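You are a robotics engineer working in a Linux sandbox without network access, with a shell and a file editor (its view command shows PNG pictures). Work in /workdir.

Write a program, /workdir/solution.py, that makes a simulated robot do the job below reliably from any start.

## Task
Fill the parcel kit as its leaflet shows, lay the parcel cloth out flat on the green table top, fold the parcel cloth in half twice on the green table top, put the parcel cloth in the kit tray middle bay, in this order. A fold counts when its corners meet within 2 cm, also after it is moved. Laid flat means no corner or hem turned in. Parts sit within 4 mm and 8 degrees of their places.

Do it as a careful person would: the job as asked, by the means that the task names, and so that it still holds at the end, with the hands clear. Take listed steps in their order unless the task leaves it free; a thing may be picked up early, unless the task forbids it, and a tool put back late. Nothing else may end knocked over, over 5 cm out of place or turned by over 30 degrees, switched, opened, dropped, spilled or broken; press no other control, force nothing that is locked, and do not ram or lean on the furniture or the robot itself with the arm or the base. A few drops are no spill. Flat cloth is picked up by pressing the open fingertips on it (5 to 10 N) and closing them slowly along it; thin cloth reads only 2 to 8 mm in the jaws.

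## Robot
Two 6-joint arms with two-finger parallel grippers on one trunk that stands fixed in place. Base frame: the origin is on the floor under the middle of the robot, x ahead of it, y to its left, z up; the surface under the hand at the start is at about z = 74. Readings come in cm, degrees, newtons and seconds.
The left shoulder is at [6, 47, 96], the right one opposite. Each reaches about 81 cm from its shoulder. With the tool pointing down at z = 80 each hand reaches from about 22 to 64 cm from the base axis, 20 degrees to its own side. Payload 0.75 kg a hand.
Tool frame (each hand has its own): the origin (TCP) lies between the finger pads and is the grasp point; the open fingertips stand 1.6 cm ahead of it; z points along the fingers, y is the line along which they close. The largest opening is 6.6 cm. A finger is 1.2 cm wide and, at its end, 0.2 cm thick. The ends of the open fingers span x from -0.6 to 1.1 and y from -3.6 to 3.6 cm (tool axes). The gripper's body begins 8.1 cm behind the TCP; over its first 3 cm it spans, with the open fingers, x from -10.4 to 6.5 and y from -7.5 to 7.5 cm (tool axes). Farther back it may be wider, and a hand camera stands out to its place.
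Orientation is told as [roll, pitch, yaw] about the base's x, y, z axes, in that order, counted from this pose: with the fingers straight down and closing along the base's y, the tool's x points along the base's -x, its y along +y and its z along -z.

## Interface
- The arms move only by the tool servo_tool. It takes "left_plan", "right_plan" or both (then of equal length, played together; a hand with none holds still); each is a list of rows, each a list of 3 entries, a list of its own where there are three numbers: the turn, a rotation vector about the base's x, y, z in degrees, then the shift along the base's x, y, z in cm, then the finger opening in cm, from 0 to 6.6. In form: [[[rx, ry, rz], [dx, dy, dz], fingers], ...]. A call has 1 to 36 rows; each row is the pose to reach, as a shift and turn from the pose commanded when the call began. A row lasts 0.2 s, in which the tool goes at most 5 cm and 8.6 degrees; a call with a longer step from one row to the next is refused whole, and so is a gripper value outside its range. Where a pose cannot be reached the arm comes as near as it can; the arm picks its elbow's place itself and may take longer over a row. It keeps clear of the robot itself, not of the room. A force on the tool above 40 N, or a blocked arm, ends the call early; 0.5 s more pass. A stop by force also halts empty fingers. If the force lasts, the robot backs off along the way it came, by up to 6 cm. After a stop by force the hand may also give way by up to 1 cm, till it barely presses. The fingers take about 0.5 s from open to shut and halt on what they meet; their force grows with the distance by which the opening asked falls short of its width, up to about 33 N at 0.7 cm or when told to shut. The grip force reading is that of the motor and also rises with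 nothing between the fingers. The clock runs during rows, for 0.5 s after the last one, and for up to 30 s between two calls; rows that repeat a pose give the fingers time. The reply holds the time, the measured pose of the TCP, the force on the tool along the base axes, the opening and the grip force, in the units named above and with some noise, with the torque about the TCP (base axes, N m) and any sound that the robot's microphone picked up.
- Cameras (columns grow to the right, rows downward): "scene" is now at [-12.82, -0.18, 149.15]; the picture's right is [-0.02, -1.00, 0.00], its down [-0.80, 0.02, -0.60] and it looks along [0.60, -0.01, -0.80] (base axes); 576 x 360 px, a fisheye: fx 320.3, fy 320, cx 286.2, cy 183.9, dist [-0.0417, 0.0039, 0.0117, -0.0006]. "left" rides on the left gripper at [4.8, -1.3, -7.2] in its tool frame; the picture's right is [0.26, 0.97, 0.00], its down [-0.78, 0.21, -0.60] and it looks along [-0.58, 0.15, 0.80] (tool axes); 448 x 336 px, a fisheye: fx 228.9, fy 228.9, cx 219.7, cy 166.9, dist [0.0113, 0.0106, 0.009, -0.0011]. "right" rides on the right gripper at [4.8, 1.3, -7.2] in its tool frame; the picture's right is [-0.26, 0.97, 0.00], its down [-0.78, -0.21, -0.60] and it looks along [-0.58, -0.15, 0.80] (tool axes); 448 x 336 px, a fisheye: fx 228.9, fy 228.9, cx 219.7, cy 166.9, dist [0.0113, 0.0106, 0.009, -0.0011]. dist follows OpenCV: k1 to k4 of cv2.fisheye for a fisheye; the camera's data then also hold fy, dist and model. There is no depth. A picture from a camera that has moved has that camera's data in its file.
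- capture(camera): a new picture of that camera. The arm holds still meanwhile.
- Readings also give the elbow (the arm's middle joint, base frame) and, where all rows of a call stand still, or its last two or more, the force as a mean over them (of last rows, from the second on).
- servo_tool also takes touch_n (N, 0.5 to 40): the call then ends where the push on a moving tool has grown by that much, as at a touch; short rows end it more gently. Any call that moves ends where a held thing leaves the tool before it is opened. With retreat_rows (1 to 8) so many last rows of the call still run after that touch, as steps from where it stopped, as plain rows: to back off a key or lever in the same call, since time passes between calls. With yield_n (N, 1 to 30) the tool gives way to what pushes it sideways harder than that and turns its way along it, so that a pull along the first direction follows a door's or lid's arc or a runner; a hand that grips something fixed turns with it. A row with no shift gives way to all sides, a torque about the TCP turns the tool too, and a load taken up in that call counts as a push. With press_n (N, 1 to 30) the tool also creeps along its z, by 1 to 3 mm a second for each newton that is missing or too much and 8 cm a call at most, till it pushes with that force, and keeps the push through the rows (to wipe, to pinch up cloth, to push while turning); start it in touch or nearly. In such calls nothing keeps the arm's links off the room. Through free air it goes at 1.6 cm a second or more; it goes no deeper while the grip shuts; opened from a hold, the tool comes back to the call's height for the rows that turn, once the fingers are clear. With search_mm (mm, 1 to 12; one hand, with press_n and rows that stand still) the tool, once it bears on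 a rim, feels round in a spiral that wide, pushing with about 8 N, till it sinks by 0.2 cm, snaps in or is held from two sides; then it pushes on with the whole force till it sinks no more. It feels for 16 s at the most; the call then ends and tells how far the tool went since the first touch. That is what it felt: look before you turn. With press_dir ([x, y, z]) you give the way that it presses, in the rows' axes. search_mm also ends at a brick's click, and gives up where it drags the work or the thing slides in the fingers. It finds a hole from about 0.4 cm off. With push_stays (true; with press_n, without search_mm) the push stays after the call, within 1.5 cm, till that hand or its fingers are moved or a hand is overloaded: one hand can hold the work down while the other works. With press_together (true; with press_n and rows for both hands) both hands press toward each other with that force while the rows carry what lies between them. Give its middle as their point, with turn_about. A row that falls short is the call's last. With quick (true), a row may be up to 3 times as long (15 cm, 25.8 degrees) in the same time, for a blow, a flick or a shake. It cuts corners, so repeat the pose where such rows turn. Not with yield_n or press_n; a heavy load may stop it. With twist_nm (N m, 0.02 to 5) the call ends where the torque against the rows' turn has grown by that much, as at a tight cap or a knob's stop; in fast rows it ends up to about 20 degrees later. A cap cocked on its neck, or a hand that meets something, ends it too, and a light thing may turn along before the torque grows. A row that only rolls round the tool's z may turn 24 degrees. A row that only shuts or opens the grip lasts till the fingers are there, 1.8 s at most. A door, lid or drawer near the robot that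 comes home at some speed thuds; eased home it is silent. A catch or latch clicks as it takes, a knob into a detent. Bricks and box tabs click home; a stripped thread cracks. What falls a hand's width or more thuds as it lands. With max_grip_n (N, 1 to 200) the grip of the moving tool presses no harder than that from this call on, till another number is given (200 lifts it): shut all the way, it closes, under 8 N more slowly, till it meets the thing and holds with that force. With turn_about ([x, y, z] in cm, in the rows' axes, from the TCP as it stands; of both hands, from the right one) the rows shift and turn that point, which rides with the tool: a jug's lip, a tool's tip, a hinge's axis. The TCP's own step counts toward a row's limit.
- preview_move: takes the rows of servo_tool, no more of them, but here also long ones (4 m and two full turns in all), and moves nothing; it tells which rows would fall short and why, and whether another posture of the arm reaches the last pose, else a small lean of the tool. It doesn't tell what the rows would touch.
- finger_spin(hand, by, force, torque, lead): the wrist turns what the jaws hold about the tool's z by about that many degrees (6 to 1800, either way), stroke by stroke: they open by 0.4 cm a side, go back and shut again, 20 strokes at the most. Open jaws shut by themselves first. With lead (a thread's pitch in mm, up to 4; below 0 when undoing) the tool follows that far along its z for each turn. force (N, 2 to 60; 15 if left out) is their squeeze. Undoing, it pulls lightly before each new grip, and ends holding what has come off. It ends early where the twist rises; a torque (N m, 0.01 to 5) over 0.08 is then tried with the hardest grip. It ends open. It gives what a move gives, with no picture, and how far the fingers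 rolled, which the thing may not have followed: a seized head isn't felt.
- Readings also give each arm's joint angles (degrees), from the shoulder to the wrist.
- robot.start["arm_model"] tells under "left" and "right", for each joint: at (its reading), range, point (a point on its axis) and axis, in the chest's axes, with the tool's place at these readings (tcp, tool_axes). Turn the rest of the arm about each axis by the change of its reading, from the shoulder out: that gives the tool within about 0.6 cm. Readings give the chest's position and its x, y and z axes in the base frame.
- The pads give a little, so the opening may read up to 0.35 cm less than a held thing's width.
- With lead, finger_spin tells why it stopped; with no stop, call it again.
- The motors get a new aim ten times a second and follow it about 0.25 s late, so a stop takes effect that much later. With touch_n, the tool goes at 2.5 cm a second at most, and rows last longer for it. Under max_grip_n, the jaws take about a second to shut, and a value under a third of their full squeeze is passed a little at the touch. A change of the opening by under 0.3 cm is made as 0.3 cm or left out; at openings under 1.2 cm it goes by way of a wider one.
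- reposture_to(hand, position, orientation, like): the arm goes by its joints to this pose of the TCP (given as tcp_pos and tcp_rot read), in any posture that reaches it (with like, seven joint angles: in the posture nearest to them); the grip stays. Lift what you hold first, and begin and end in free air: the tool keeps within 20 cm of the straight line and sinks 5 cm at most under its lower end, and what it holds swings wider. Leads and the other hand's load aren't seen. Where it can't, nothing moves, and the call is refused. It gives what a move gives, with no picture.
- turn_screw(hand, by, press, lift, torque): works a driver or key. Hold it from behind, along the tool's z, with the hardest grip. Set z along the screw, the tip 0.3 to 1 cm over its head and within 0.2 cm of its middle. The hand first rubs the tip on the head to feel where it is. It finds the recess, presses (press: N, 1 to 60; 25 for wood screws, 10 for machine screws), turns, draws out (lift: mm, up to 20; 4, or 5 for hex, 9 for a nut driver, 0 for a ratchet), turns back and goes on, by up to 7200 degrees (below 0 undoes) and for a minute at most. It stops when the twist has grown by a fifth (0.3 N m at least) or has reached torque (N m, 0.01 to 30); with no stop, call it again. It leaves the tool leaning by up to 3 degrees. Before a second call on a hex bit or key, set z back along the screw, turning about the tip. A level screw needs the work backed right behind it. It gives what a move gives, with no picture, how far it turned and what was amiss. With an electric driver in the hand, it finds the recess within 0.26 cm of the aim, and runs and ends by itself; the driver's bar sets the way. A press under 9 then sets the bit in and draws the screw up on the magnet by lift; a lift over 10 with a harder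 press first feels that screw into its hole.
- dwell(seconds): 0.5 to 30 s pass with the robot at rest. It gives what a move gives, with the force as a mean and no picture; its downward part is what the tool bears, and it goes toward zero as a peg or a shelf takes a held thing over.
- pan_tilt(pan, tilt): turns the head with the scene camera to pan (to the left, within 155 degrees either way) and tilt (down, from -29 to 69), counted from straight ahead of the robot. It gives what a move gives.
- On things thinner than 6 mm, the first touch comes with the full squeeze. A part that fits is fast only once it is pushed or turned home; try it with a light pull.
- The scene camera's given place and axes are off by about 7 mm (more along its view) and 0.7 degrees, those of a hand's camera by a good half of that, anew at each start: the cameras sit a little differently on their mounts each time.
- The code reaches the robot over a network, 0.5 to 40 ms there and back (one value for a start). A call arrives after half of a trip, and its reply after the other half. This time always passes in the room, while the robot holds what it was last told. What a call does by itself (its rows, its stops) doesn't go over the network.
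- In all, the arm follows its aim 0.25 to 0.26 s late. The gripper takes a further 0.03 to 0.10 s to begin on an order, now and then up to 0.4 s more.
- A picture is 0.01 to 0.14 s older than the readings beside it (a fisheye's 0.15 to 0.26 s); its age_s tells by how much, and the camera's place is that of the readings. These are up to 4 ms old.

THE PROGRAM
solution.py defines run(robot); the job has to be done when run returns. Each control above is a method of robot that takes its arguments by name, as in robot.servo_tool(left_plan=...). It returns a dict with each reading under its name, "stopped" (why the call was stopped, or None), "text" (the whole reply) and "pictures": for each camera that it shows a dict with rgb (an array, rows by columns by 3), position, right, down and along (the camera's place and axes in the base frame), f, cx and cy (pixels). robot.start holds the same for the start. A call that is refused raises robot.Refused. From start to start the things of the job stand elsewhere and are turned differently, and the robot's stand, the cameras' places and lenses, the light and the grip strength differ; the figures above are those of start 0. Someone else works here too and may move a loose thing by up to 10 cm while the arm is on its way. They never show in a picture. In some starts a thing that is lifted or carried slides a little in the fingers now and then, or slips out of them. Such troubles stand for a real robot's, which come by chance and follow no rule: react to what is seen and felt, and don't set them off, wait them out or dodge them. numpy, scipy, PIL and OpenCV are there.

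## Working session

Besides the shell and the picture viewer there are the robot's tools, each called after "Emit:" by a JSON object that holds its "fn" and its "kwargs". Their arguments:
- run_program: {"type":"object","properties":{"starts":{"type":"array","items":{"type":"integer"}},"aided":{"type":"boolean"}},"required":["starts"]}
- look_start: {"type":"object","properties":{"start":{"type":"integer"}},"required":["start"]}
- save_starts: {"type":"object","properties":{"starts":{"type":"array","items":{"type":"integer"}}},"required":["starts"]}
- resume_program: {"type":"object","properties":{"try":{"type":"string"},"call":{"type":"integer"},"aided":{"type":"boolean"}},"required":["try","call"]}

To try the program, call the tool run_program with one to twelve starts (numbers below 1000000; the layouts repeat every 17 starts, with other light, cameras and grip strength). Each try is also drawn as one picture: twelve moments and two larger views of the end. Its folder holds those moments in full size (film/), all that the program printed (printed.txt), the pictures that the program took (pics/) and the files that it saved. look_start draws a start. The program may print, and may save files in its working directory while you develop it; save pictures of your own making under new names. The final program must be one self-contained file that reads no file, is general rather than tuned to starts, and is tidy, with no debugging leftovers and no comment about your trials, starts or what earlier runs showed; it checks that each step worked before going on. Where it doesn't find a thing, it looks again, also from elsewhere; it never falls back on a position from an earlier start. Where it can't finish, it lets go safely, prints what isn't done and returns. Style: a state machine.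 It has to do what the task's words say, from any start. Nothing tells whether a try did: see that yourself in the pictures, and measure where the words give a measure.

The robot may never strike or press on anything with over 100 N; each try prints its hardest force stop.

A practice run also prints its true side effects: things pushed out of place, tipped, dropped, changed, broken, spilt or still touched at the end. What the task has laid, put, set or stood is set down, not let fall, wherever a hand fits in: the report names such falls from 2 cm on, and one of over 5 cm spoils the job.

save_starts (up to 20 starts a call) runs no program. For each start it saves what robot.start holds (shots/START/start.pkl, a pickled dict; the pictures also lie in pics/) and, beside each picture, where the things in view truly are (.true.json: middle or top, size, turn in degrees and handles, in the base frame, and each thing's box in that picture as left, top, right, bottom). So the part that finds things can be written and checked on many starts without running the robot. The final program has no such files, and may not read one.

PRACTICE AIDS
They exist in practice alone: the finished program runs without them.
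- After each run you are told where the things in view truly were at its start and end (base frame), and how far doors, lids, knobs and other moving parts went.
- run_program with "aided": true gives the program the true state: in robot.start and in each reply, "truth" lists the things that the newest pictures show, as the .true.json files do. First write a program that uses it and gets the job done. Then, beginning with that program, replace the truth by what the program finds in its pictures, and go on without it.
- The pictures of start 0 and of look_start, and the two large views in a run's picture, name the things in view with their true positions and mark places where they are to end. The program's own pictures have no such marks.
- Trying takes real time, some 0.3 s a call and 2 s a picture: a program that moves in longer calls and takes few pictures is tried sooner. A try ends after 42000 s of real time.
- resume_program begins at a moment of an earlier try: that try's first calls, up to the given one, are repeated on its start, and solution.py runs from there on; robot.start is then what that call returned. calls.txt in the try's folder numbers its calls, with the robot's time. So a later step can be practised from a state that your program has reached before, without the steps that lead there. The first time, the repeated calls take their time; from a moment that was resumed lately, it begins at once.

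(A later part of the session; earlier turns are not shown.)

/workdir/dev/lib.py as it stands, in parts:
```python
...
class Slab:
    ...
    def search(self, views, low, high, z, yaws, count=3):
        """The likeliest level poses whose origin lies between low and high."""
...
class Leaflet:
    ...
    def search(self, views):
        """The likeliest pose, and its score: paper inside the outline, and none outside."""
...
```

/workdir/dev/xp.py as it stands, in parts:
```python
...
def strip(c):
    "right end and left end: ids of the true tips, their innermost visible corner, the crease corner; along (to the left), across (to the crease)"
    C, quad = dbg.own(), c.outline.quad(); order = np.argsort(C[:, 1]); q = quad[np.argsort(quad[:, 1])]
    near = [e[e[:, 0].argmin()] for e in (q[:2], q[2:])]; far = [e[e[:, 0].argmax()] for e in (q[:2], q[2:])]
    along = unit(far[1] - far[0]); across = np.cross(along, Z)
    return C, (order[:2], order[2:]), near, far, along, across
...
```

```bash
cd /workdir; cat > dev/tl2.py <<'E'
import sys,re,glob
run=sys.argv[1]; pats=sys.argv[3] if len(sys.argv)>3 else 'XP|TRUE look|lifted|RETRY|stretch|pair '
for s in eval(sys.argv[2]):
    print('=====',s)
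    for l in open(f'/workdir/runs/{run}_start{s}/log.txt'):
        if re.search(pats,l):
            l=re.sub(r'^\[(\d+) \d+\] ',r'\1 ',l.strip())
            l=re.sub(r'TRUE look \(\(.*\)\) open',r'T open',l); l=re.sub(r'(\d\.\d)0\b',r'\1',l); l=re.sub(r'(stretch [\d.]+).*',r'\1',l)
            print(l[:int(sys.argv[4]) if len(sys.argv)>4 else 170])
E
python3 dev/tl2.py 022 "range(87,99)" 'XP VAR|TRUE look|lifted|RETRY|stretch|did (clear|fold|slide|stow)' 110 | sed 's/ top [0-9.]*//; s/lifted/L/' | cut -c1-100 | head -330
```

```text
===== 87
53 RETRY a move was stopped: stopped in row 5 (right hand): the held thing left the tool; the comman
58 RETRY a move was stopped: the arm fell short
60 RETRY a move was stopped: stopped in row 4 (left hand): the force on the tool passed its limit at
73 RETRY no free way for the left arm
74 did clear min 11.42
74 XP VARIANT A {'opening': 5.5, 'span': 33, 'trace': 1}
81 T open 0.31 d01 15.2 d32 19.0 d03 18.7 d12 16.0 max 25.6
102 T open 0.59 d01 26.7 d32 29.3 d03 35.4 d12 22.0 max 41.7
110 L 0 ((left 4.4 0.0) (right 4.4 0.22))
116 L 1 ((left 4.9 0.0))
122 L 2 ((left 5.4 0.0))
128 L 3 ((left 5.9 0.15))
133 stretch 30.61
153 T open 0.9 d01 28.9 d32 28.8 d03 36.0 d12 41.0 max 49.2
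161 L 0 ((left 4.4 0.22) (right 4.4 0.22))
164 stretch 36.39
181 T open 0.95 d01 29.2 d32 28.9 d03 38.8 d12 40.9 max 49.7
203 T open 0.93 d01 29.0 d32 28.3 d03 38.3 d12 40.7 max 49.7
212 L 0 ((left 4.4 0.0) (right 4.4 0.22))
218 L 1 ((left 4.9 0.2))
222 stretch 37.2
239 T open 0.93 d01 29.2 d32 29.3 d03 39.4 d12 40.3 max 49.5
255 T open 0.92 d01 29.0 d32 29.1 d03 39.4 d12 39.6 max 49.2
263 L 0 ((left 5.5 0.87) (right 5.5 0.22))
271 did fold min 62.89
275 T open 0.48 d01 1.5 d32 2.1 d03 38.4 d12 39.8 max 40.4
285 L 0 ((left 4.6 0.0) (right 4.6 0.29))
295 L 1 ((left 5.1 0.0))
305 L 2 ((left 5.6 0.0))
315 L 3 ((left 6.1 0.0))
320 RETRY a pinch caught no cloth
333 T open 0.48 d01 1.5 d32 2.2 d03 38.3 d12 39.6 max 40.1
342 L 0 ((left 4.6 0.0) (right 4.6 0.65))
352 L 1 ((left 5.1 0.0))
362 L 2 ((left 5.6 0.0))
372 L 3 ((left 6.1 0.0))
377 RETRY a pinch caught no cloth
===== 88
81 did clear min 13.48
81 XP VARIANT A {'opening': 5.5, 'span': 35.5, 'trace': 1}
88 T open 0.35 d01 14.2 d32 26.8 d03 23.6 d12 14.9 max 29.2
103 T open 0.63 d01 17.5 d32 26.9 d03 36.9 d12 30.4 max 44.1
111 L 0 ((left 4.4 0.25) (right 4.4 0.21))
116 stretch 35.73
133 T open 0.92 d01 27.4 d32 29.1 d03 40.1 d12 40.5 max 50.0
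155 T open 0.92 d01 27.2 d32 29.1 d03 40.2 d12 40.2 max 50.0
164 L 0 ((left 4.4 0.08) (right 4.4 0.21))
171 L 1 ((left 4.9 0.29))
175 stretch 36.95
187 T open 0.93 d01 28.2 d32 29.4 d03 41.1 d12 38.6 max 50.0
204 T open 0.93 d01 28.1 d32 29.0 d03 41.4 d12 35.9 max 49.6
212 L 0 ((left 4.4 0.19) (right 4.4 0.19))
217 stretch 39.16
228 T open 0.94 d01 27.8 d32 29.0 d03 38.4 d12 39.4 max 49.1
244 T open 0.94 d01 28.7 d32 29.4 d03 39.9 d12 38.7 max 49.4
252 L 0 ((left 5.5 0.25) (right 5.5 0.27))
260 did fold min 59.22
264 T open 0.49 d01 1.5 d32 4.5 d03 41.0 d12 41.0 max 42.2
273 L 0 ((left 4.6 0.21) (right 4.6 0.4))
283 L 1 ((left 5.1 0.23))
293 L 2 ((left 5.6 0.21))
307 did fold over min 72.2
313 T open 0.29 d01 2.3 d32 12.6 d03 2.5 d12 9.6 max 12.6
314 did stow min 72.99
326 did slide min 77.37
335 T open 0.29 d01 2.3 d32 5.2 d03 2.4 d12 5.3 max 6.0
336 did stow min 77.8
343 did slide min 79.55
352 T open 0.29 d01 2.3 d32 5.2 d03 2.6 d12 5.6 max 6.5
360 L 0 ((right 5.5 0.86))
369 did stow min 84.41
===== 89
57 RETRY a move was stopped: stopped in row 5 (left hand): the held thing left the tool; the command
81 did clear min 12.63
81 XP VARIANT B {'opening': 4.6, 'span': 33, 'trace': 1, 'fold y': (5, 3), 'hold': -5}
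88 T open 0.32 d01 11.7 d32 24.4 d03 17.2 d12 18.1 max 26.0
98 L 0 ((left 4.4 0.11) (right 4.4 0.0))
106 L 1 ((left 4.9 0.38) (right 4.9 0.27))
120 stretch 35.73
138 T open 0.77 d01 15.7 d32 26.2 d03 38.8 d12 41.2 max 44.8
146 L 0 ((left 4.4 0.23) (right 4.4 0.23))
149 stretch 36.07
160 T open 0.96 d01 29.1 d32 28.3 d03 41.1 d12 40.8 max 50.3
177 T open 0.94 d01 28.9 d32 27.9 d03 40.9 d12 40.8 max 50.1
185 L 0 ((left 4.6 0.23) (right 4.6 0.23))
193 did fold min 44.9
197 T open 0.49 d01 1.0 d32 0.8 d03 40.9 d12 41.1 max 41.2
207 L 0 ((left 6.2 0.3) (right 6.2 0.34))
215 did fold over min 52.91
220 T open 0.25 d01 2.5 d32 1.7 d03 3.3 d12 2.6 max 4.9
221 did stow min 53.32
234 did slide min 56.92
237 T open 0.27 d01 2.5 d32 1.7 d03 3.2 d12 2.6 max 4.8
245 L 0 ((right 5.5 0.76))
254 did stow min 60.99
===== 90
2 RETRY a move was stopped: the arm fell short
84 did clear min 14.26
84 XP VARIANT A {'opening': 5.5, 'span': 33, 'trace': 1}
97 T open 0.27 d01 12.6 d32 20.4 d03 16.1 d12 16.6 max 25.0
118 T open 0.63 d01 20.1 d32 27.1 d03 32.1 d12 35.3 max 42.8
126 L 0 ((left 4.4 0.27) (right 4.4 0.0))
132 L 1 ((right 4.9 0.0))
138 L 2 ((right 5.4 0.19))
145 stretch 37.8
162 T open 0.9 d01 25.8 d32 28.3 d03 39.7 d12 41.4 max 49.3
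170 L 0 ((left 4.4 0.15) (right 4.4 0.23))
174 stretch 37.47
191 T open 0.96 d01 29.0 d32 29.0 d03 40.6 d12 40.7 max 50.3
199 L 0 ((left 5.5 2.93) (right 5.5 0.95))
207 did fold min 42.91
214 T open 0.54 d01 28.0 d32 6.6 d03 33.6 d12 33.5 max 40.0
214 did fold over min 43.25
223 L 0 ((left 4.4 0.23) (right 4.4 0.15))
238 stretch 42.18
252 T open 0.75 d01 29.2 d32 9.8 d03 40.6 d12 40.2 max 49.7
261 L 0 ((left 4.4 0.15) (right 4.4 0.23))
266 stretch 42.05
278 T open 0.69 d01 23.7 d32 12.1 d03 37.1 d12 39.2 max 49.0
286 L 0 ((left 4.4 0.38) (right 4.4 0.3))
292 stretch 40.03
304 T open 0.55 d01 21.0 d32 2.4 d03 34.5 d12 34.1 max 35.2
===== 91
37 RETRY a move was stopped: stopped in row 6 (left hand): the force on the tool passed its limit at
78 did clear min 12.21
78 XP VARIANT B {'opening': 5.5, 'span': 33, 'trace': 1, 'fold y': (5, 3), 'hold': -5}
85 T open 0.3 d01 13.0 d32 23.7 d03 16.7 d12 12.8 max 25.0
100 T open 0.71 d01 15.6 d32 29.7 d03 33.5 d12 35.9 max 42.2
108 L 0 ((left 4.4 0.21) (right 4.4 0.21))
114 stretch 36.39
131 T open 0.86 d01 20.4 d32 28.9 d03 39.8 d12 40.2 max 47.5
139 L 0 ((left 4.4 0.24) (right 4.4 1.29))
145 stretch 42.21
156 T open 0.37 d01 22.7 d32 26.9 d03 9.4 d12 25.1 max 33.5
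164 L 0 ((left 4.4 0.24) (right 4.4 0.21))
174 stretch 41.63
189 T open 0.58 d01 27.6 d32 27.0 d03 38.8 d12 41.1 max 48.5
199 L 0 ((left 4.4 0.21) (right 4.4 1.08))
201 RETRY the cloth has left the fingers
213 T open 0.28 d01 28.9 d32 17.3 d03 23.3 d12 22.8 max 28.9
222 L 0 ((left 4.4 0.24) (right 4.4 0.94))
227 stretch 21.06
240 T open 0.42 d01 24.7 d32 5.8 d03 12.7 d12 27.8 max 27.8
===== 92
85 did clear min 14.86
85 XP VARIANT A {'opening': 4.6, 'span': 35.5, 'trace': 1}
92 T open 0.32 d01 12.4 d32 20.2 d03 20.6 d12 16.2 max 26.2
108 T open 0.69 d01 14.8 d32 29.6 d03 36.1 d12 34.9 max 43.6
117 L 0 ((left 4.4 0.24) (right 4.4 0.0))
123 L 1 ((right 4.9 0.24))
128 stretch 36.46
139 T open 0.97 d01 28.9 d32 29.5 d03 40.1 d12 41.7 max 50.7
149 T open 0.97 d01 28.8 d32 29.4 d03 40.5 d12 41.7 max 51.0
157 L 0 ((left 4.6 0.24) (right 4.6 0.22))
165 did fold min 37.9
169 T open 0.49 d01 1.0 d32 1.2 d03 40.8 d12 41.2 max 41.7
179 L 0 ((left 4.6 0.86) (right 4.6 0.24))
192 did fold over min 42.03
197 T open 0.25 d01 0.9 d32 17.8 d03 1.2 d12 16.8 max 17.8
198 did stow min 42.53
210 did slide min 46.19
216 T open 0.26 d01 1.0 d32 16.9 d03 1.2 d12 15.9 max 16.9
225 L 0 ((right 5.5 0.36))
234 did stow min 51.46
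===== 93
80 did clear min 15.73
80 XP VARIANT A {'opening': 4.6, 'span': 33, 'trace': 1}
93 T open 0.34 d01 11.9 d32 20.1 d03 18.8 d12 18.5 max 25.1
114 T open 0.71 d01 12.6 d32 29.4 d03 33.7 d12 37.9 max 43.1
123 L 0 ((left 4.4 0.36) (right 4.4 0.23))
127 stretch 41.26
139 T open 0.6 d01 18.8 d32 29.4 d03 38.0 d12 39.2 max 47.6
148 L 0 ((left 4.4 0.0) (right 4.4 0.24))
154 L 1 ((left 4.9 0.19))
157 stretch 25.04
176 T open 0.74 d01 24.0 d32 28.6 d03 31.2 d12 33.0 max 44.4
185 L 0 ((left 4.4 0.2) (right 4.4 0.16))
193 stretch 36.37
210 T open 0.89 d01 25.9 d32 27.7 d03 41.1 d12 34.9 max 48.1
219 L 0 ((left 4.4 0.0) (right 4.4 0.88))
225 L 1 ((left 4.9 0.22))
229 stretch 36.3
240 T open 0.97 d01 28.5 d32 29.3 d03 41.2 d12 39.2 max 50.9
262 T open 0.96 d01 28.1 d32 29.2 d03 40.8 d12 40.9 max 51.0
271 L 0 ((left 4.6 0.2) (right 4.6 0.23))
279 did fold min 65.09
283 T open 0.52 d01 3.9 d32 1.5 d03 41.8 d12 41.4 max 43.2
293 L 0 ((left 4.6 0.2) (right 4.6 0.36))
303 L 1 ((left 5.1 0.23))
313 L 2 ((left 5.6 0.22))
326 did fold over min 78.93
331 T open 0.28 d01 14.6 d32 1.6 d03 14.2 d12 3.3 max 15.7
332 did stow min 79.26
346 did slide min 83.9
352 T open 0.28 d01 14.9 d32 1.5 d03 14.6 d12 3.2 max 16.0
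360 L 0 ((right 5.5 0.34))
369 did stow min 90.27
===== 94
81 did clear min 14.09
81 XP VARIANT B {'opening': 4.6, 'span': 35.5, 'trace': 1, 'fold y': (5, 3), 'hold': -5}
88 T open 0.28 d01 12.5 d32 19.8 d03 16.3 d12 13.3 max 24.1
103 T open 0.68 d01 14.3 d32 29.7 d03 34.9 d12 33.2 max 41.4
111 L 0 ((left 4.4 0.31) (right 4.4 0.22))
115 stretch 33.79
127 T open 0.8 d01 20.8 d32 28.2 d03 34.6 d12 39.9 max 45.1
135 L 0 ((left 4.4 0.16) (right 4.4 0.18))
141 stretch 39.2
152 T open 0.97 d01 26.6 d32 29.5 d03 40.9 d12 39.9 max 50.0
168 T open 0.98 d01 27.1 d32 29.4 d03 41.3 d12 39.8 max 50.4
176 L 0 ((left 4.6 0.2) (right 4.6 0.22))
184 did fold min 41.51
188 T open 0.49 d01 2.0 d32 0.5 d03 41.0 d12 40.7 max 41.1
197 L 0 ((left 6.2 0.74) (right 6.2 1.01))
205 did fold over min 48.17
210 T open 0.25 d01 4.3 d32 0.2 d03 5.5 d12 2.6 max 5.5
211 did stow min 48.64
224 did slide min 53.17
230 T open 0.25 d01 4.3 d32 0.2 d03 5.4 d12 2.6 max 5.4
231 did stow min 53.48
237 did slide min 54.63
246 T open 0.26 d01 4.4 d32 0.2 d03 5.4 d12 2.6 max 5.4
247 did stow min 55.1
253 did slide min 56.12
262 T open 0.25 d01 4.4 d32 0.2 d03 5.4 d12 2.6 max 5.4
270 L 0 ((right 5.5 0.43))
279 did stow min 60.47
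===== 95
38 RETRY a move was stopped: stopped in row 6 (left hand): the force on the tool passed its limit at
87 did clear min 12.43
87 XP VARIANT A {'opening': 4.6, 'span': 33, 'trace': 1}
94 T open 0.34 d01 12.9 d32 24.0 d03 19.6 d12 16.2 max 27.5
109 T open 0.61 d01 14.4 d32 29.6 d03 33.4 d12 30.8 max 41.2
118 L 0 ((left 4.4 0.24) (right 4.4 0.19))
126 stretch 38.17
144 T open 0.8 d01 19.0 d32 27.7 d03 40.1 d12 40.0 max 47.6
152 L 0 ((left 4.4 0.24) (right 4.4 0.24))
156 stretch 37.42
173 T open 0.98 d01 27.7 d32 29.1 d03 40.9 d12 39.4 max 50.5
182 L 0 ((left 4.6 0.24) (right 4.6 0.19))
190 did fold min 37.09
194 T open 0.54 d01 3.4 d32 2.7 d03 41.2 d12 40.0 max 41.7
204 L 0 ((left 4.6 0.24) (right 4.6 0.22))
214 L 1 ((right 5.1 0.19))
224 L 2 ((right 5.6 0.19))
238 did fold over min 46.74
242 T open 0.29 d01 3.2 d32 13.2 d03 5.6 d12 7.4 max 13.2
243 did stow min 47.01
254 did slide min 50.41
260 T open 0.29 d01 3.1 d32 13.4 d03 5.7 d12 7.4 max 13.4
268 L 0 ((right 5.5 0.72))
277 did stow min 54.8
===== 96
84 did clear min 15.4
84 XP VARIANT B {'opening': 5.5, 'span': 33, 'trace': 1, 'fold y': (5, 3), 'hold': -5}
91 T open 0.31 d01 13.5 d32 23.7 d03 19.9 d12 13.0 max 26.5
106 T open 0.58 d01 17.0 d32 29.1 d03 35.6 d12 26.6 max 41.5
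115 L 0 ((left 4.4 0.24) (right 4.4 0.0))
121 L 1 ((right 4.9 0.36))
126 stretch 35.13
144 T open 0.92 d01 28.4 d32 28.1 d03 39.4 d12 41.7 max 50.4
160 T open 0.94 d01 28.4 d32 28.2 d03 40.0 d12 41.7 max 50.9
168 L 0 ((left 5.5 0.68) (right 5.5 1.08))
176 did fold min 37.75
180 T open 0.51 d01 1.4 d32 2.6 d03 41.5 d12 41.4 max 42.8
189 L 0 ((left 6.2 0.84) (right 6.2 1.04))
197 did fold over min 42.27
208 T open 0.33 d01 13.2 d32 17.3 d03 1.1 d12 7.0 max 18.0
209 did stow min 42.94
221 did slide min 45.53
230 T open 0.33 d01 13.3 d32 18.3 d03 0.9 d12 7.2 max 18.8
231 did stow min 46.04
239 did slide min 49.62
248 T open 0.33 d01 13.9 d32 19.5 d03 1.0 d12 6.8 max 20.2
249 did stow min 50.14
256 did slide min 51.75
265 T open 0.33 d01 13.7 d32 19.1 d03 0.9 d12 7.0 max 19.7
273 L 0 ((right 5.5 0.4))
282 did stow min 55.94
===== 97
77 did clear min 14.65
77 XP VARIANT B {'opening': 5.5, 'span': 35.5, 'trace': 1, 'fold y': (5, 3), 'hold': -5}
84 T open 0.33 d01 12.2 d32 23.2 d03 20.3 d12 15.4 max 26.0
100 T open 0.67 d01 14.5 d32 29.5 d03 37.3 d12 34.2 max 45.1
109 L 0 ((left 4.4 0.31) (right 4.4 0.24))
114 stretch 37.11
128 T open 0.85 d01 18.4 d32 29.6 d03 41.2 d12 39.7 max 47.3
136 L 0 ((left 4.4 0.2) (right 4.4 0.2))
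140 stretch 38.2
155 T open 0.98 d01 27.3 d32 28.5 d03 38.6 d12 39.6 max 50.6
174 T open 0.98 d01 27.4 d32 28.2 d03 38.7 d12 39.5 max 50.6
184 L 0 ((left 4.4 0.2) (right 4.4 0.2))
188 stretch 37.59
200 T open 0.93 d01 26.3 d32 29.1 d03 40.7 d12 38.0 max 50.3
208 L 0 ((left 4.4 0.24) (right 4.4 0.0))
214 L 1 ((right 4.9 0.2))
217 stretch 36.1
234 T open 0.95 d01 24.4 d32 28.5 d03 38.5 d12 39.5 max 50.8
243 L 0 ((left 4.4 0.27) (right 4.4 0.24))
247 stretch 36.75
259 T open 0.97 d01 25.1 d32 29.6 d03 41.0 d12 38.9 max 50.5
269 T open 0.97 d01 25.1 d32 29.4 d03 41.1 d12 38.5 max 50.4
277 L 0 ((left 5.5 0.2) (right 5.5 0.24))
285 did fold min 69.16
289 T open 0.48 d01 2.7 d32 0.8 d03 40.5 d12 39.5 max 41.1
298 L 0 ((left 6.2 0.37) (right 6.2 0.65))
306 did fold over min 78.57
311 T open 0.27 d01 11.2 d32 3.8 d03 2.9 d12 6.0 max 11.2
312 did stow min 79.03
325 did slide min 84.03
331 T open 0.27 d01 11.5 d32 3.6 d03 2.9 d12 6.4 max 11.5
332 did stow min 84.56
339 did slide min 86.87
===== 98
90 did clear min 15.94
90 XP VARIANT B {'opening': 4.6, 'span': 33, 'trace': 1, 'fold y': (5, 3), 'hold': -5}
97 T open 0.32 d01 12.5 d32 16.8 d03 19.6 d12 14.1 max 24.6
112 T open 0.53 d01 14.2 d32 27.3 d03 30.1 d12 26.7 max 36.2
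121 L 0 ((left 4.4 0.24) (right 4.4 0.24))
124 stretch 24.1
144 T open 0.74 d01 23.9 d32 27.7 d03 24.2 d12 32.5 max 39.4
155 L 0 ((left 4.4 0.26) (right 4.4 0.2))
161 stretch 35.17
176 T open 0.86 d01 20.5 d32 27.1 d03 39.3 d12 38.6 max 46.1
185 L 0 ((left 4.4 0.27) (right 4.4 0.0))
191 L 1 ((right 4.9 0.22))
195 stretch 34.78
213 T open 0.79 d01 21.6 d32 29.3 d03 36.0 d12 38.7 max 45.2
222 L 0 ((left 4.4 0.24) (right 4.4 0.24))
226 stretch 34.06
```

```bash
cd /workdir; python3 dev/tl2.py 022 "[89,94,96,97]" 'XP (hang|graz|fold|slid|s-|stow|before)|packet |fold again way|fold way' 230 | sed 's/XP //; s/spread //; s/P([^)]*)//g' | cut -c1-200
```

```text
===== 89
177 fold way ((37.6 -9.6) (38.0 31.4)) [29.5  5. ] 1.68
188 hanging 41.5 (3d 41.5) rel ((0.2 20.8 4.5) (0.4 20.7 4.3) (0.5 -20.7 4.4) (-1.0 -20.7 4.3)) mean [21.24  5.27]
190 grazed 41.4 (3d 41.4) rel ((0.5 20.4 0.1) (0.9 20.7 0.3) (-0.2 -20.7 0.1) (-1.2 -20.4 0.1)) mean [25.86  5.34]
197 fold again way ((43.6 5.1) (28.7 5.3)) [50. -3.] 6.43 ( )
210 hanging 3.1 (3d 3.4) rel ((-0.7 -1.1 5.0) (-1.2 0.0 4.7) (-0.1 0.6 3.8) (1.9 0.4 6.0)) mean [57.75 -8.72]
212 grazed 5.3 (3d 5.3) rel ((-2.5 -1.1 0.1) (-0.7 0.5 0.1) (2.4 0.9 0.1) (0.8 -0.3 0.2)) mean [50.7  -9.26]
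215 folded 4.9 (3d 4.9) rel ((-2.2 -1.4 0.1) (-0.6 0.5 0.1) (2.0 0.9 0.1) (0.8 -0.1 0.4)) mean [48.95 -8.74]
221 packet -11.93 -50.1 -3.49
223 before slide 4.9 (3d 4.9) rel ((-2.2 -1.4 0.1) (-0.6 0.5 0.1) (2.0 0.9 0.1) (0.8 -0.1 0.4)) mean [48.95 -8.74]
234 slid 4.8 (3d 4.8) rel ((-2.3 -1.2 0.1) (-0.5 0.5 0.1) (2.1 0.8 0.1) (0.7 -0.1 0.5)) mean [ 77.7 -58.7]
238 packet 18.38 -0.75 2.66
240 s-before 4.8 (3d 4.8) rel ((-2.3 -1.2 0.1) (-0.5 0.5 0.1) (2.1 0.8 0.1) (0.7 -0.1 0.5)) mean [ 77.7 -58.7]
246 s-taken 4.8 (3d 4.8) rel ((-2.3 -1.2 0.1) (-0.5 0.6 0.1) (2.1 0.7 0.1) (0.6 -0.2 0.4)) mean [ 78.07 -58.67]
248 s-raised 4.8 (3d 4.8) rel ((-2.3 -1.2 0.1) (-0.5 0.6 0.1) (2.1 0.7 0.1) (0.6 -0.2 0.5)) mean [ 65.18 -59.45]
250 s-half 2.5 (3d 4.3) rel ((-0.7 -0.9 0.5) (-0.1 0.8 3.4) (1.4 0.5 4.0) (-0.5 -0.5 4.0)) mean [ 52.13 -60.05]
252 s-landed 3.8 (3d 3.8) rel ((-1.8 -0.9 0.5) (-0.0 0.8 0.5) (1.7 0.5 0.6) (0.2 -0.4 1.0)) mean [ 49.13 -59.72]
254 s-opened 3.8 (3d 3.8) rel ((-1.8 -0.9 0.5) (-0.0 0.8 0.5) (1.7 0.5 0.6) (0.2 -0.4 1.0)) mean [ 49.13 -59.72]
256 stowed 3.8 (3d 3.8) rel ((-1.8 -0.9 0.5) (-0.0 0.8 0.5) (1.7 0.5 0.6) (0.2 -0.4 1.0)) mean [ 49.13 -59.72]
===== 94
168 fold way ((38.2 -9.3) (36.7 32.1)) [29.5  5. ] 1.67
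179 hanging 41.3 (3d 41.3) rel ((-1.1 20.7 4.7) (0.3 20.1 5.2) (0.4 -20.5 4.1) (0.3 -20.2 4.1)) mean [19.83  5.08]
181 grazed 40.8 (3d 40.8) rel ((-0.5 20.4 0.5) (1.9 20.2 1.1) (-0.5 -20.3 0.1) (-0.9 -20.4 0.1)) mean [25.76  4.96]
188 fold again way ((43.5 4.8) (28.6 5.1)) [50. -3.] 7.56 ( )
200 hanging 8.1 (3d 8.2) rel ((-4.7 0.3 4.3) (-1.3 1.2 3.9) (2.5 -1.0 4.6) (3.5 -0.5 5.3)) mean [57.07 -8.43]
202 grazed 5.4 (3d 5.4) rel ((-3.5 0.3 0.5) (0.1 1.5 0.1) (1.5 -0.9 0.7) (1.8 -0.9 0.8)) mean [52.4  -9.19]
205 folded 5.4 (3d 5.5) rel ((-3.7 -0.1 0.1) (0.3 1.5 0.1) (1.6 -0.7 0.4) (1.7 -0.7 0.6)) mean [48.5 -9.3]
211 packet -9.13 -40.14 -2.8
213 before slide 5.4 (3d 5.5) rel ((-3.7 -0.1 0.1) (0.3 1.5 0.1) (1.6 -0.7 0.4) (1.7 -0.7 0.6)) mean [48.5 -9.3]
224 slid 5.4 (3d 5.4) rel ((-3.5 1.1 0.1) (0.8 1.3 0.1) (1.3 -1.2 0.6) (1.3 -1.3 0.8)) mean [ 73.95 -49.54]
231 packet 18.65 -1.44 17.1
233 before slide 5.4 (3d 5.4) rel ((-3.5 1.1 0.1) (0.8 1.3 0.1) (1.3 -1.2 0.6) (1.3 -1.3 0.8)) mean [ 73.95 -49.54]
237 slid 5.4 (3d 5.4) rel ((-3.5 1.1 0.1) (0.9 1.3 0.1) (1.4 -1.2 0.6) (1.3 -1.3 0.8)) mean [ 73.9  -49.64]
247 packet 18.65 -1.32 17.98
249 before slide 5.4 (3d 5.4) rel ((-3.5 1.1 0.1) (0.9 1.3 0.1) (1.4 -1.2 0.6) (1.3 -1.3 0.8)) mean [ 73.9  -49.64]
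253 slid 5.4 (3d 5.4) rel ((-3.5 1.0 0.1) (0.9 1.4 0.1) (1.4 -1.1 0.6) (1.3 -1.2 0.7)) mean [ 74.2  -49.66]
263 packet 18.75 -1.22 16.92
265 s-before 5.4 (3d 5.4) rel ((-3.5 1.0 0.1) (0.9 1.4 0.1) (1.4 -1.1 0.6) (1.3 -1.2 0.7)) mean [ 74.2  -49.66]
271 s-taken 5.2 (3d 5.2) rel ((-3.2 1.0 0.1) (1.0 1.3 0.1) (1.5 -1.2 0.5) (0.7 -1.0 0.7)) mean [ 73.97 -49.76]
273 s-raised 5.2 (3d 5.2) rel ((-3.3 -0.3 0.1) (0.5 1.6 0.1) (1.9 -0.5 0.5) (1.0 -0.7 0.7)) mean [ 64.78 -47.64]
275 s-half 2.2 (3d 3.3) rel ((-0.0 -0.1 0.8) (0.3 1.3 2.4) (0.5 -0.5 4.0) (-0.7 -0.6 4.0)) mean [ 53.52 -48.96]
277 s-landed 2.5 (3d 2.8) rel ((1.3 -0.1 0.5) (0.0 1.1 0.7) (-0.1 -0.4 2.3) (-1.1 -0.7 1.9)) mean [ 50.21 -47.94]
279 s-opened 2.4 (3d 2.7) rel ((1.2 -0.1 0.5) (0.1 1.2 0.7) (-0.1 -0.4 2.3) (-1.1 -0.7 1.9)) mean [ 50.28 -47.96]
281 stowed 2.4 (3d 2.7) rel ((1.2 -0.1 0.5) (0.1 1.2 0.7) (-0.1 -0.4 2.3) (-1.1 -0.7 1.9)) mean [ 50.28 -47.96]
===== 96
160 fold way ((29.9 -13.9) (33.0 27.0)) [29.5  5. ] 0.91
171 hanging 43.0 (3d 43.0) rel ((-1.2 21.5 7.0) (-0.5 19.8 4.6) (1.1 -21.4 5.3) (0.6 -19.9 3.6)) mean [19.71  5.37]
173 grazed 43.0 (3d 43.1) rel ((0.0 21.4 1.0) (0.2 20.2 0.3) (1.7 -21.6 0.1) (-1.9 -20.0 0.1)) mean [26.06  5.44]
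180 fold again way ((43.3 4.9) (28.3 5.1)) [50. -3.] 7.13 ( )
192 hanging 12.4 (3d 13.2) rel ((0.0 -5.8 3.2) (-3.1 4.6 0.1) (0.9 6.6 0.1) (2.2 -5.5 5.2)) mean [56.47 -3.75]
194 grazed 13.9 (3d 13.9) rel ((-1.4 -6.5 0.1) (-0.5 5.3 0.1) (3.6 6.5 0.4) (-1.7 -5.3 0.3)) mean [53.97 -4.09]
197 folded 18.0 (3d 18.0) rel ((-1.5 -7.8 0.1) (-1.2 5.4 0.1) (4.7 9.1 0.1) (-2.0 -6.8 0.3)) mean [51.12 -2.9 ]
209 packet -3.57 -41.72 -5.96
211 before slide 18.0 (3d 18.0) rel ((-1.5 -7.8 0.1) (-1.2 5.4 0.1) (4.7 9.1 0.1) (-2.0 -6.8 0.3)) mean [51.12 -2.9 ]
221 slid 18.8 (3d 18.8) rel ((-8.0 0.5 0.1) (5.2 1.7 0.1) (10.3 -3.3 0.1) (-7.4 1.1 0.3)) mean [ 64.87 -45.29]
231 packet 21.26 -13.5 -0.58
233 before slide 18.8 (3d 18.8) rel ((-8.0 0.5 0.1) (5.2 1.7 0.1) (10.3 -3.3 0.1) (-7.4 1.1 0.3)) mean [ 64.87 -45.29]
239 slid 20.2 (3d 20.2) rel ((-8.6 0.7 0.1) (5.3 0.7 0.1) (11.2 -2.6 0.1) (-7.8 1.2 0.3)) mean [ 59.42 -56.77]
249 packet 17.18 2.75 0.88
251 before slide 20.2 (3d 20.2) rel ((-8.6 0.7 0.1) (5.3 0.7 0.1) (11.2 -2.6 0.1) (-7.8 1.2 0.3)) mean [ 59.42 -56.77]
256 slid 19.7 (3d 19.7) rel ((-8.4 0.6 0.1) (5.3 1.2 0.1) (10.9 -2.9 0.1) (-7.7 1.1 0.3)) mean [ 58.82 -55.66]
266 packet 16.14 2.32 5.43
268 s-before 19.7 (3d 19.7) rel ((-8.4 0.6 0.1) (5.3 1.2 0.1) (10.9 -2.9 0.1) (-7.7 1.1 0.3)) mean [ 58.82 -55.66]
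274 s-taken 20.2 (3d 20.3) rel ((-8.3 0.7 0.8) (5.4 0.5 0.1) (11.0 -3.9 0.1) (-8.0 2.8 1.6)) mean [ 58.73 -54.94] tool ((r 3 (-6.7 -2.6 1.6))) (6.6 0.4)
276 s-raised 18.7 (3d 19.8) rel ((-7.8 1.2 4.7) (4.8 0.4 0.1) (10.2 -4.1 0.1) (-7.3 2.6 6.6)) mean [ 50.16 -52.2 ] tool ((r 3 (-6.7 -3.3 0.6))) (6.6 0.4)
278 s-half 21.9 (3d 22.2) rel ((-8.4 0.1 1.7) (6.2 1.1 0.3) (11.7 -3.4 0.1) (-9.4 2.1 3.6)) mean [ 40.14 -51.7 ] tool ((r 3 (-6.7 -2.4 1.7))) (6.6 0.4)
280 s-landed 24.4 (3d 24.5) rel ((-10.6 -0.6 0.6) (10.2 -0.5 2.8) (12.3 -0.7 2.1) (-12.0 1.9 0.6)) mean [ 36.77 -51.61] tool ((r 3 (-7.0 -1.9 1.2))) (6.6 0.4)
282 s-opened 24.1 (3d 24.2) rel ((-10.6 -0.2 0.6) (10.2 -0.1 2.8) (12.3 -0.2 2.0) (-11.8 0.6 0.5)) mean [ 36.82 -52.04]
284 stowed 24.1 (3d 24.2) rel ((-10.6 -0.2 0.6) (10.2 -0.1 2.8) (12.3 -0.2 2.0) (-11.8 0.6 0.5)) mean [ 36.82 -52.04]
===== 97
269 fold way ((37.5 -10.0) (41.5 31.1)) [29.5  5. ] 1.24
280 hanging 41.9 (3d 41.9) rel ((-0.4 21.3 5.3) (0.3 19.1 6.9) (0.7 -20.6 5.7) (-0.6 -19.7 5.8)) mean [19.7   4.95]
282 grazed 41.8 (3d 41.8) rel ((-1.5 21.1 1.3) (0.7 19.5 2.0) (1.0 -20.6 0.1) (-0.2 -20.1 0.1)) mean [26.48  4.84]
289 fold again way ((44.0 5.1) (29.1 5.0)) [50. -3.] 6.32 ( )
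301 hanging 8.0 (3d 8.8) rel ((-3.1 -2.4 3.8) (0.6 4.8 1.7) (1.7 0.6 2.9) (0.8 -2.9 6.0)) mean [56.13 -6.07]
303 grazed 11.2 (3d 11.2) rel ((-3.1 -4.0 0.1) (2.4 5.8 1.0) (2.5 -0.3 0.1) (-1.8 -1.5 0.1)) mean [53.35 -6.77]
306 folded 11.2 (3d 11.2) rel ((-1.6 -4.8 0.2) (0.1 6.3 1.0) (2.0 0.7 0.1) (-0.4 -2.2 0.1)) mean [48.97 -7.13]
312 packet -9.34 -40.11 -2.74
314 before slide 11.2 (3d 11.2) rel ((-1.6 -4.8 0.2) (0.1 6.3 1.0) (2.0 0.7 0.1) (-0.4 -2.2 0.1)) mean [48.97 -7.13]
325 slid 11.4 (3d 11.5) rel ((-4.8 1.8 0.2) (6.5 -0.1 0.8) (0.5 -2.0 0.1) (-2.3 0.3 0.1)) mean [ 65.81 -45.26]
332 packet 23.07 -8.46 0.39
334 before slide 11.4 (3d 11.5) rel ((-4.8 1.8 0.2) (6.5 -0.1 0.8) (0.5 -2.0 0.1) (-2.3 0.3 0.1)) mean [ 65.81 -45.26]
339 slid 11.5 (3d 11.5) rel ((-4.7 2.0 0.2) (6.6 -0.2 1.0) (0.4 -2.1 0.1) (-2.2 0.3 0.1)) mean [ 59.1  -52.77]
```

```bash
cd /workdir; cat dev/m.py; cat dev/tops.py; ls runs/022_start89/dbg | tr '\n' ' '; python3 dev/m.py 022_start89 4 0.6 '018[0-9]*' '019*' '02*'
```

```text
# usage: m.py run cols scale pattern...   montage of dbg pictures
import sys,glob; sys.path.insert(0,'/workdir/dev')
from cam import *
run,cols,scale=sys.argv[1],int(sys.argv[2]),float(sys.argv[3])
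fs=[f for p in sys.argv[4:] for f in sorted(glob.glob(f'/workdir/runs/{run}/{p}' if '/' in p else f'/workdir/runs/{run}/dbg/*{p}*'))]
mont([np.array(Image.open(f).convert('RGB')) for f in fs],cols,'/workdir/pics/a.png',scale,[f.split('/')[-3][-8:]+' '+f.split('/')[-1] for f in fs]);print(len(fs))
# usage: tops.py run starts scale [max]  -> rows of top views
import sys,glob; sys.path.insert(0,'/workdir/dev')
from cam import *
run,starts,scale=sys.argv[1],eval(sys.argv[2]),float(sys.argv[3]); n=int(sys.argv[4]) if len(sys.argv)>4 else 6
ims=[];names=[]
for s in starts:
    fs=sorted(glob.glob(f'/workdir/runs/{run}_start{s}/dbg/*_top.jpg'))[:n]
    for k in range(n):
        ims.append(np.array(Image.open(fs[k]).convert('RGB')) if k<len(fs) else np.zeros((390,390,3),np.uint8)); names.append('%d %s'%(s,fs[k].split('/')[-1][:4]) if k<len(fs) else '')
mont(ims,n,'/workdir/pics/a.png',scale,names)
0004_scene.jpg 0084_v-scene.jpg 0086_v-left.jpg 0087_v-right.jpg 0088_top.jpg 0088_v-scene.jpg 0090_v-left.jpg 0091_v-right.jpg 0130_v-left.jpg 0131_v-right.jpg 0132_v-scene.jpg 0134_v-left.jpg 0135_v-scene.jpg 0137_v-left.jpg 0138_top.jpg 0138_v-scene.jpg 0140_v-left.jpg 0141_v-right.jpg 0158_v-left.jpg 0159_v-right.jpg 0160_top.jpg 0160_v-scene.jpg 0175_v-left.jpg 0176_v-right.jpg 0177_top.jpg 0177_v-scene.jpg 0179_v-left.jpg 0180_v-right.jpg 0188_hanging-scene.jpg 0190_grazed-scene.jpg 0195_v-left.jpg 0196_v-right.jpg 0197_top.jpg 0197_v-scene.jpg 0201_v-left.jpg 0202_v-right.jpg 0210_hanging-scene.jpg 0212_grazed-scene.jpg 0218_v-left.jpg 0219_v-right.jpg 0220_top.jpg 0220_v-scene.jpg 0223_v-right.jpg 0236_v-right.jpg 0237_top.jpg 0237_v-scene.jpg 0240_v-right.jpg 0246_s-taken-right.jpg 0248_s-raised-scene.jpg 0250_s-half-scene.jpg 0252_s-landed-right.jpg 0256_check-right.jpg 25
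```

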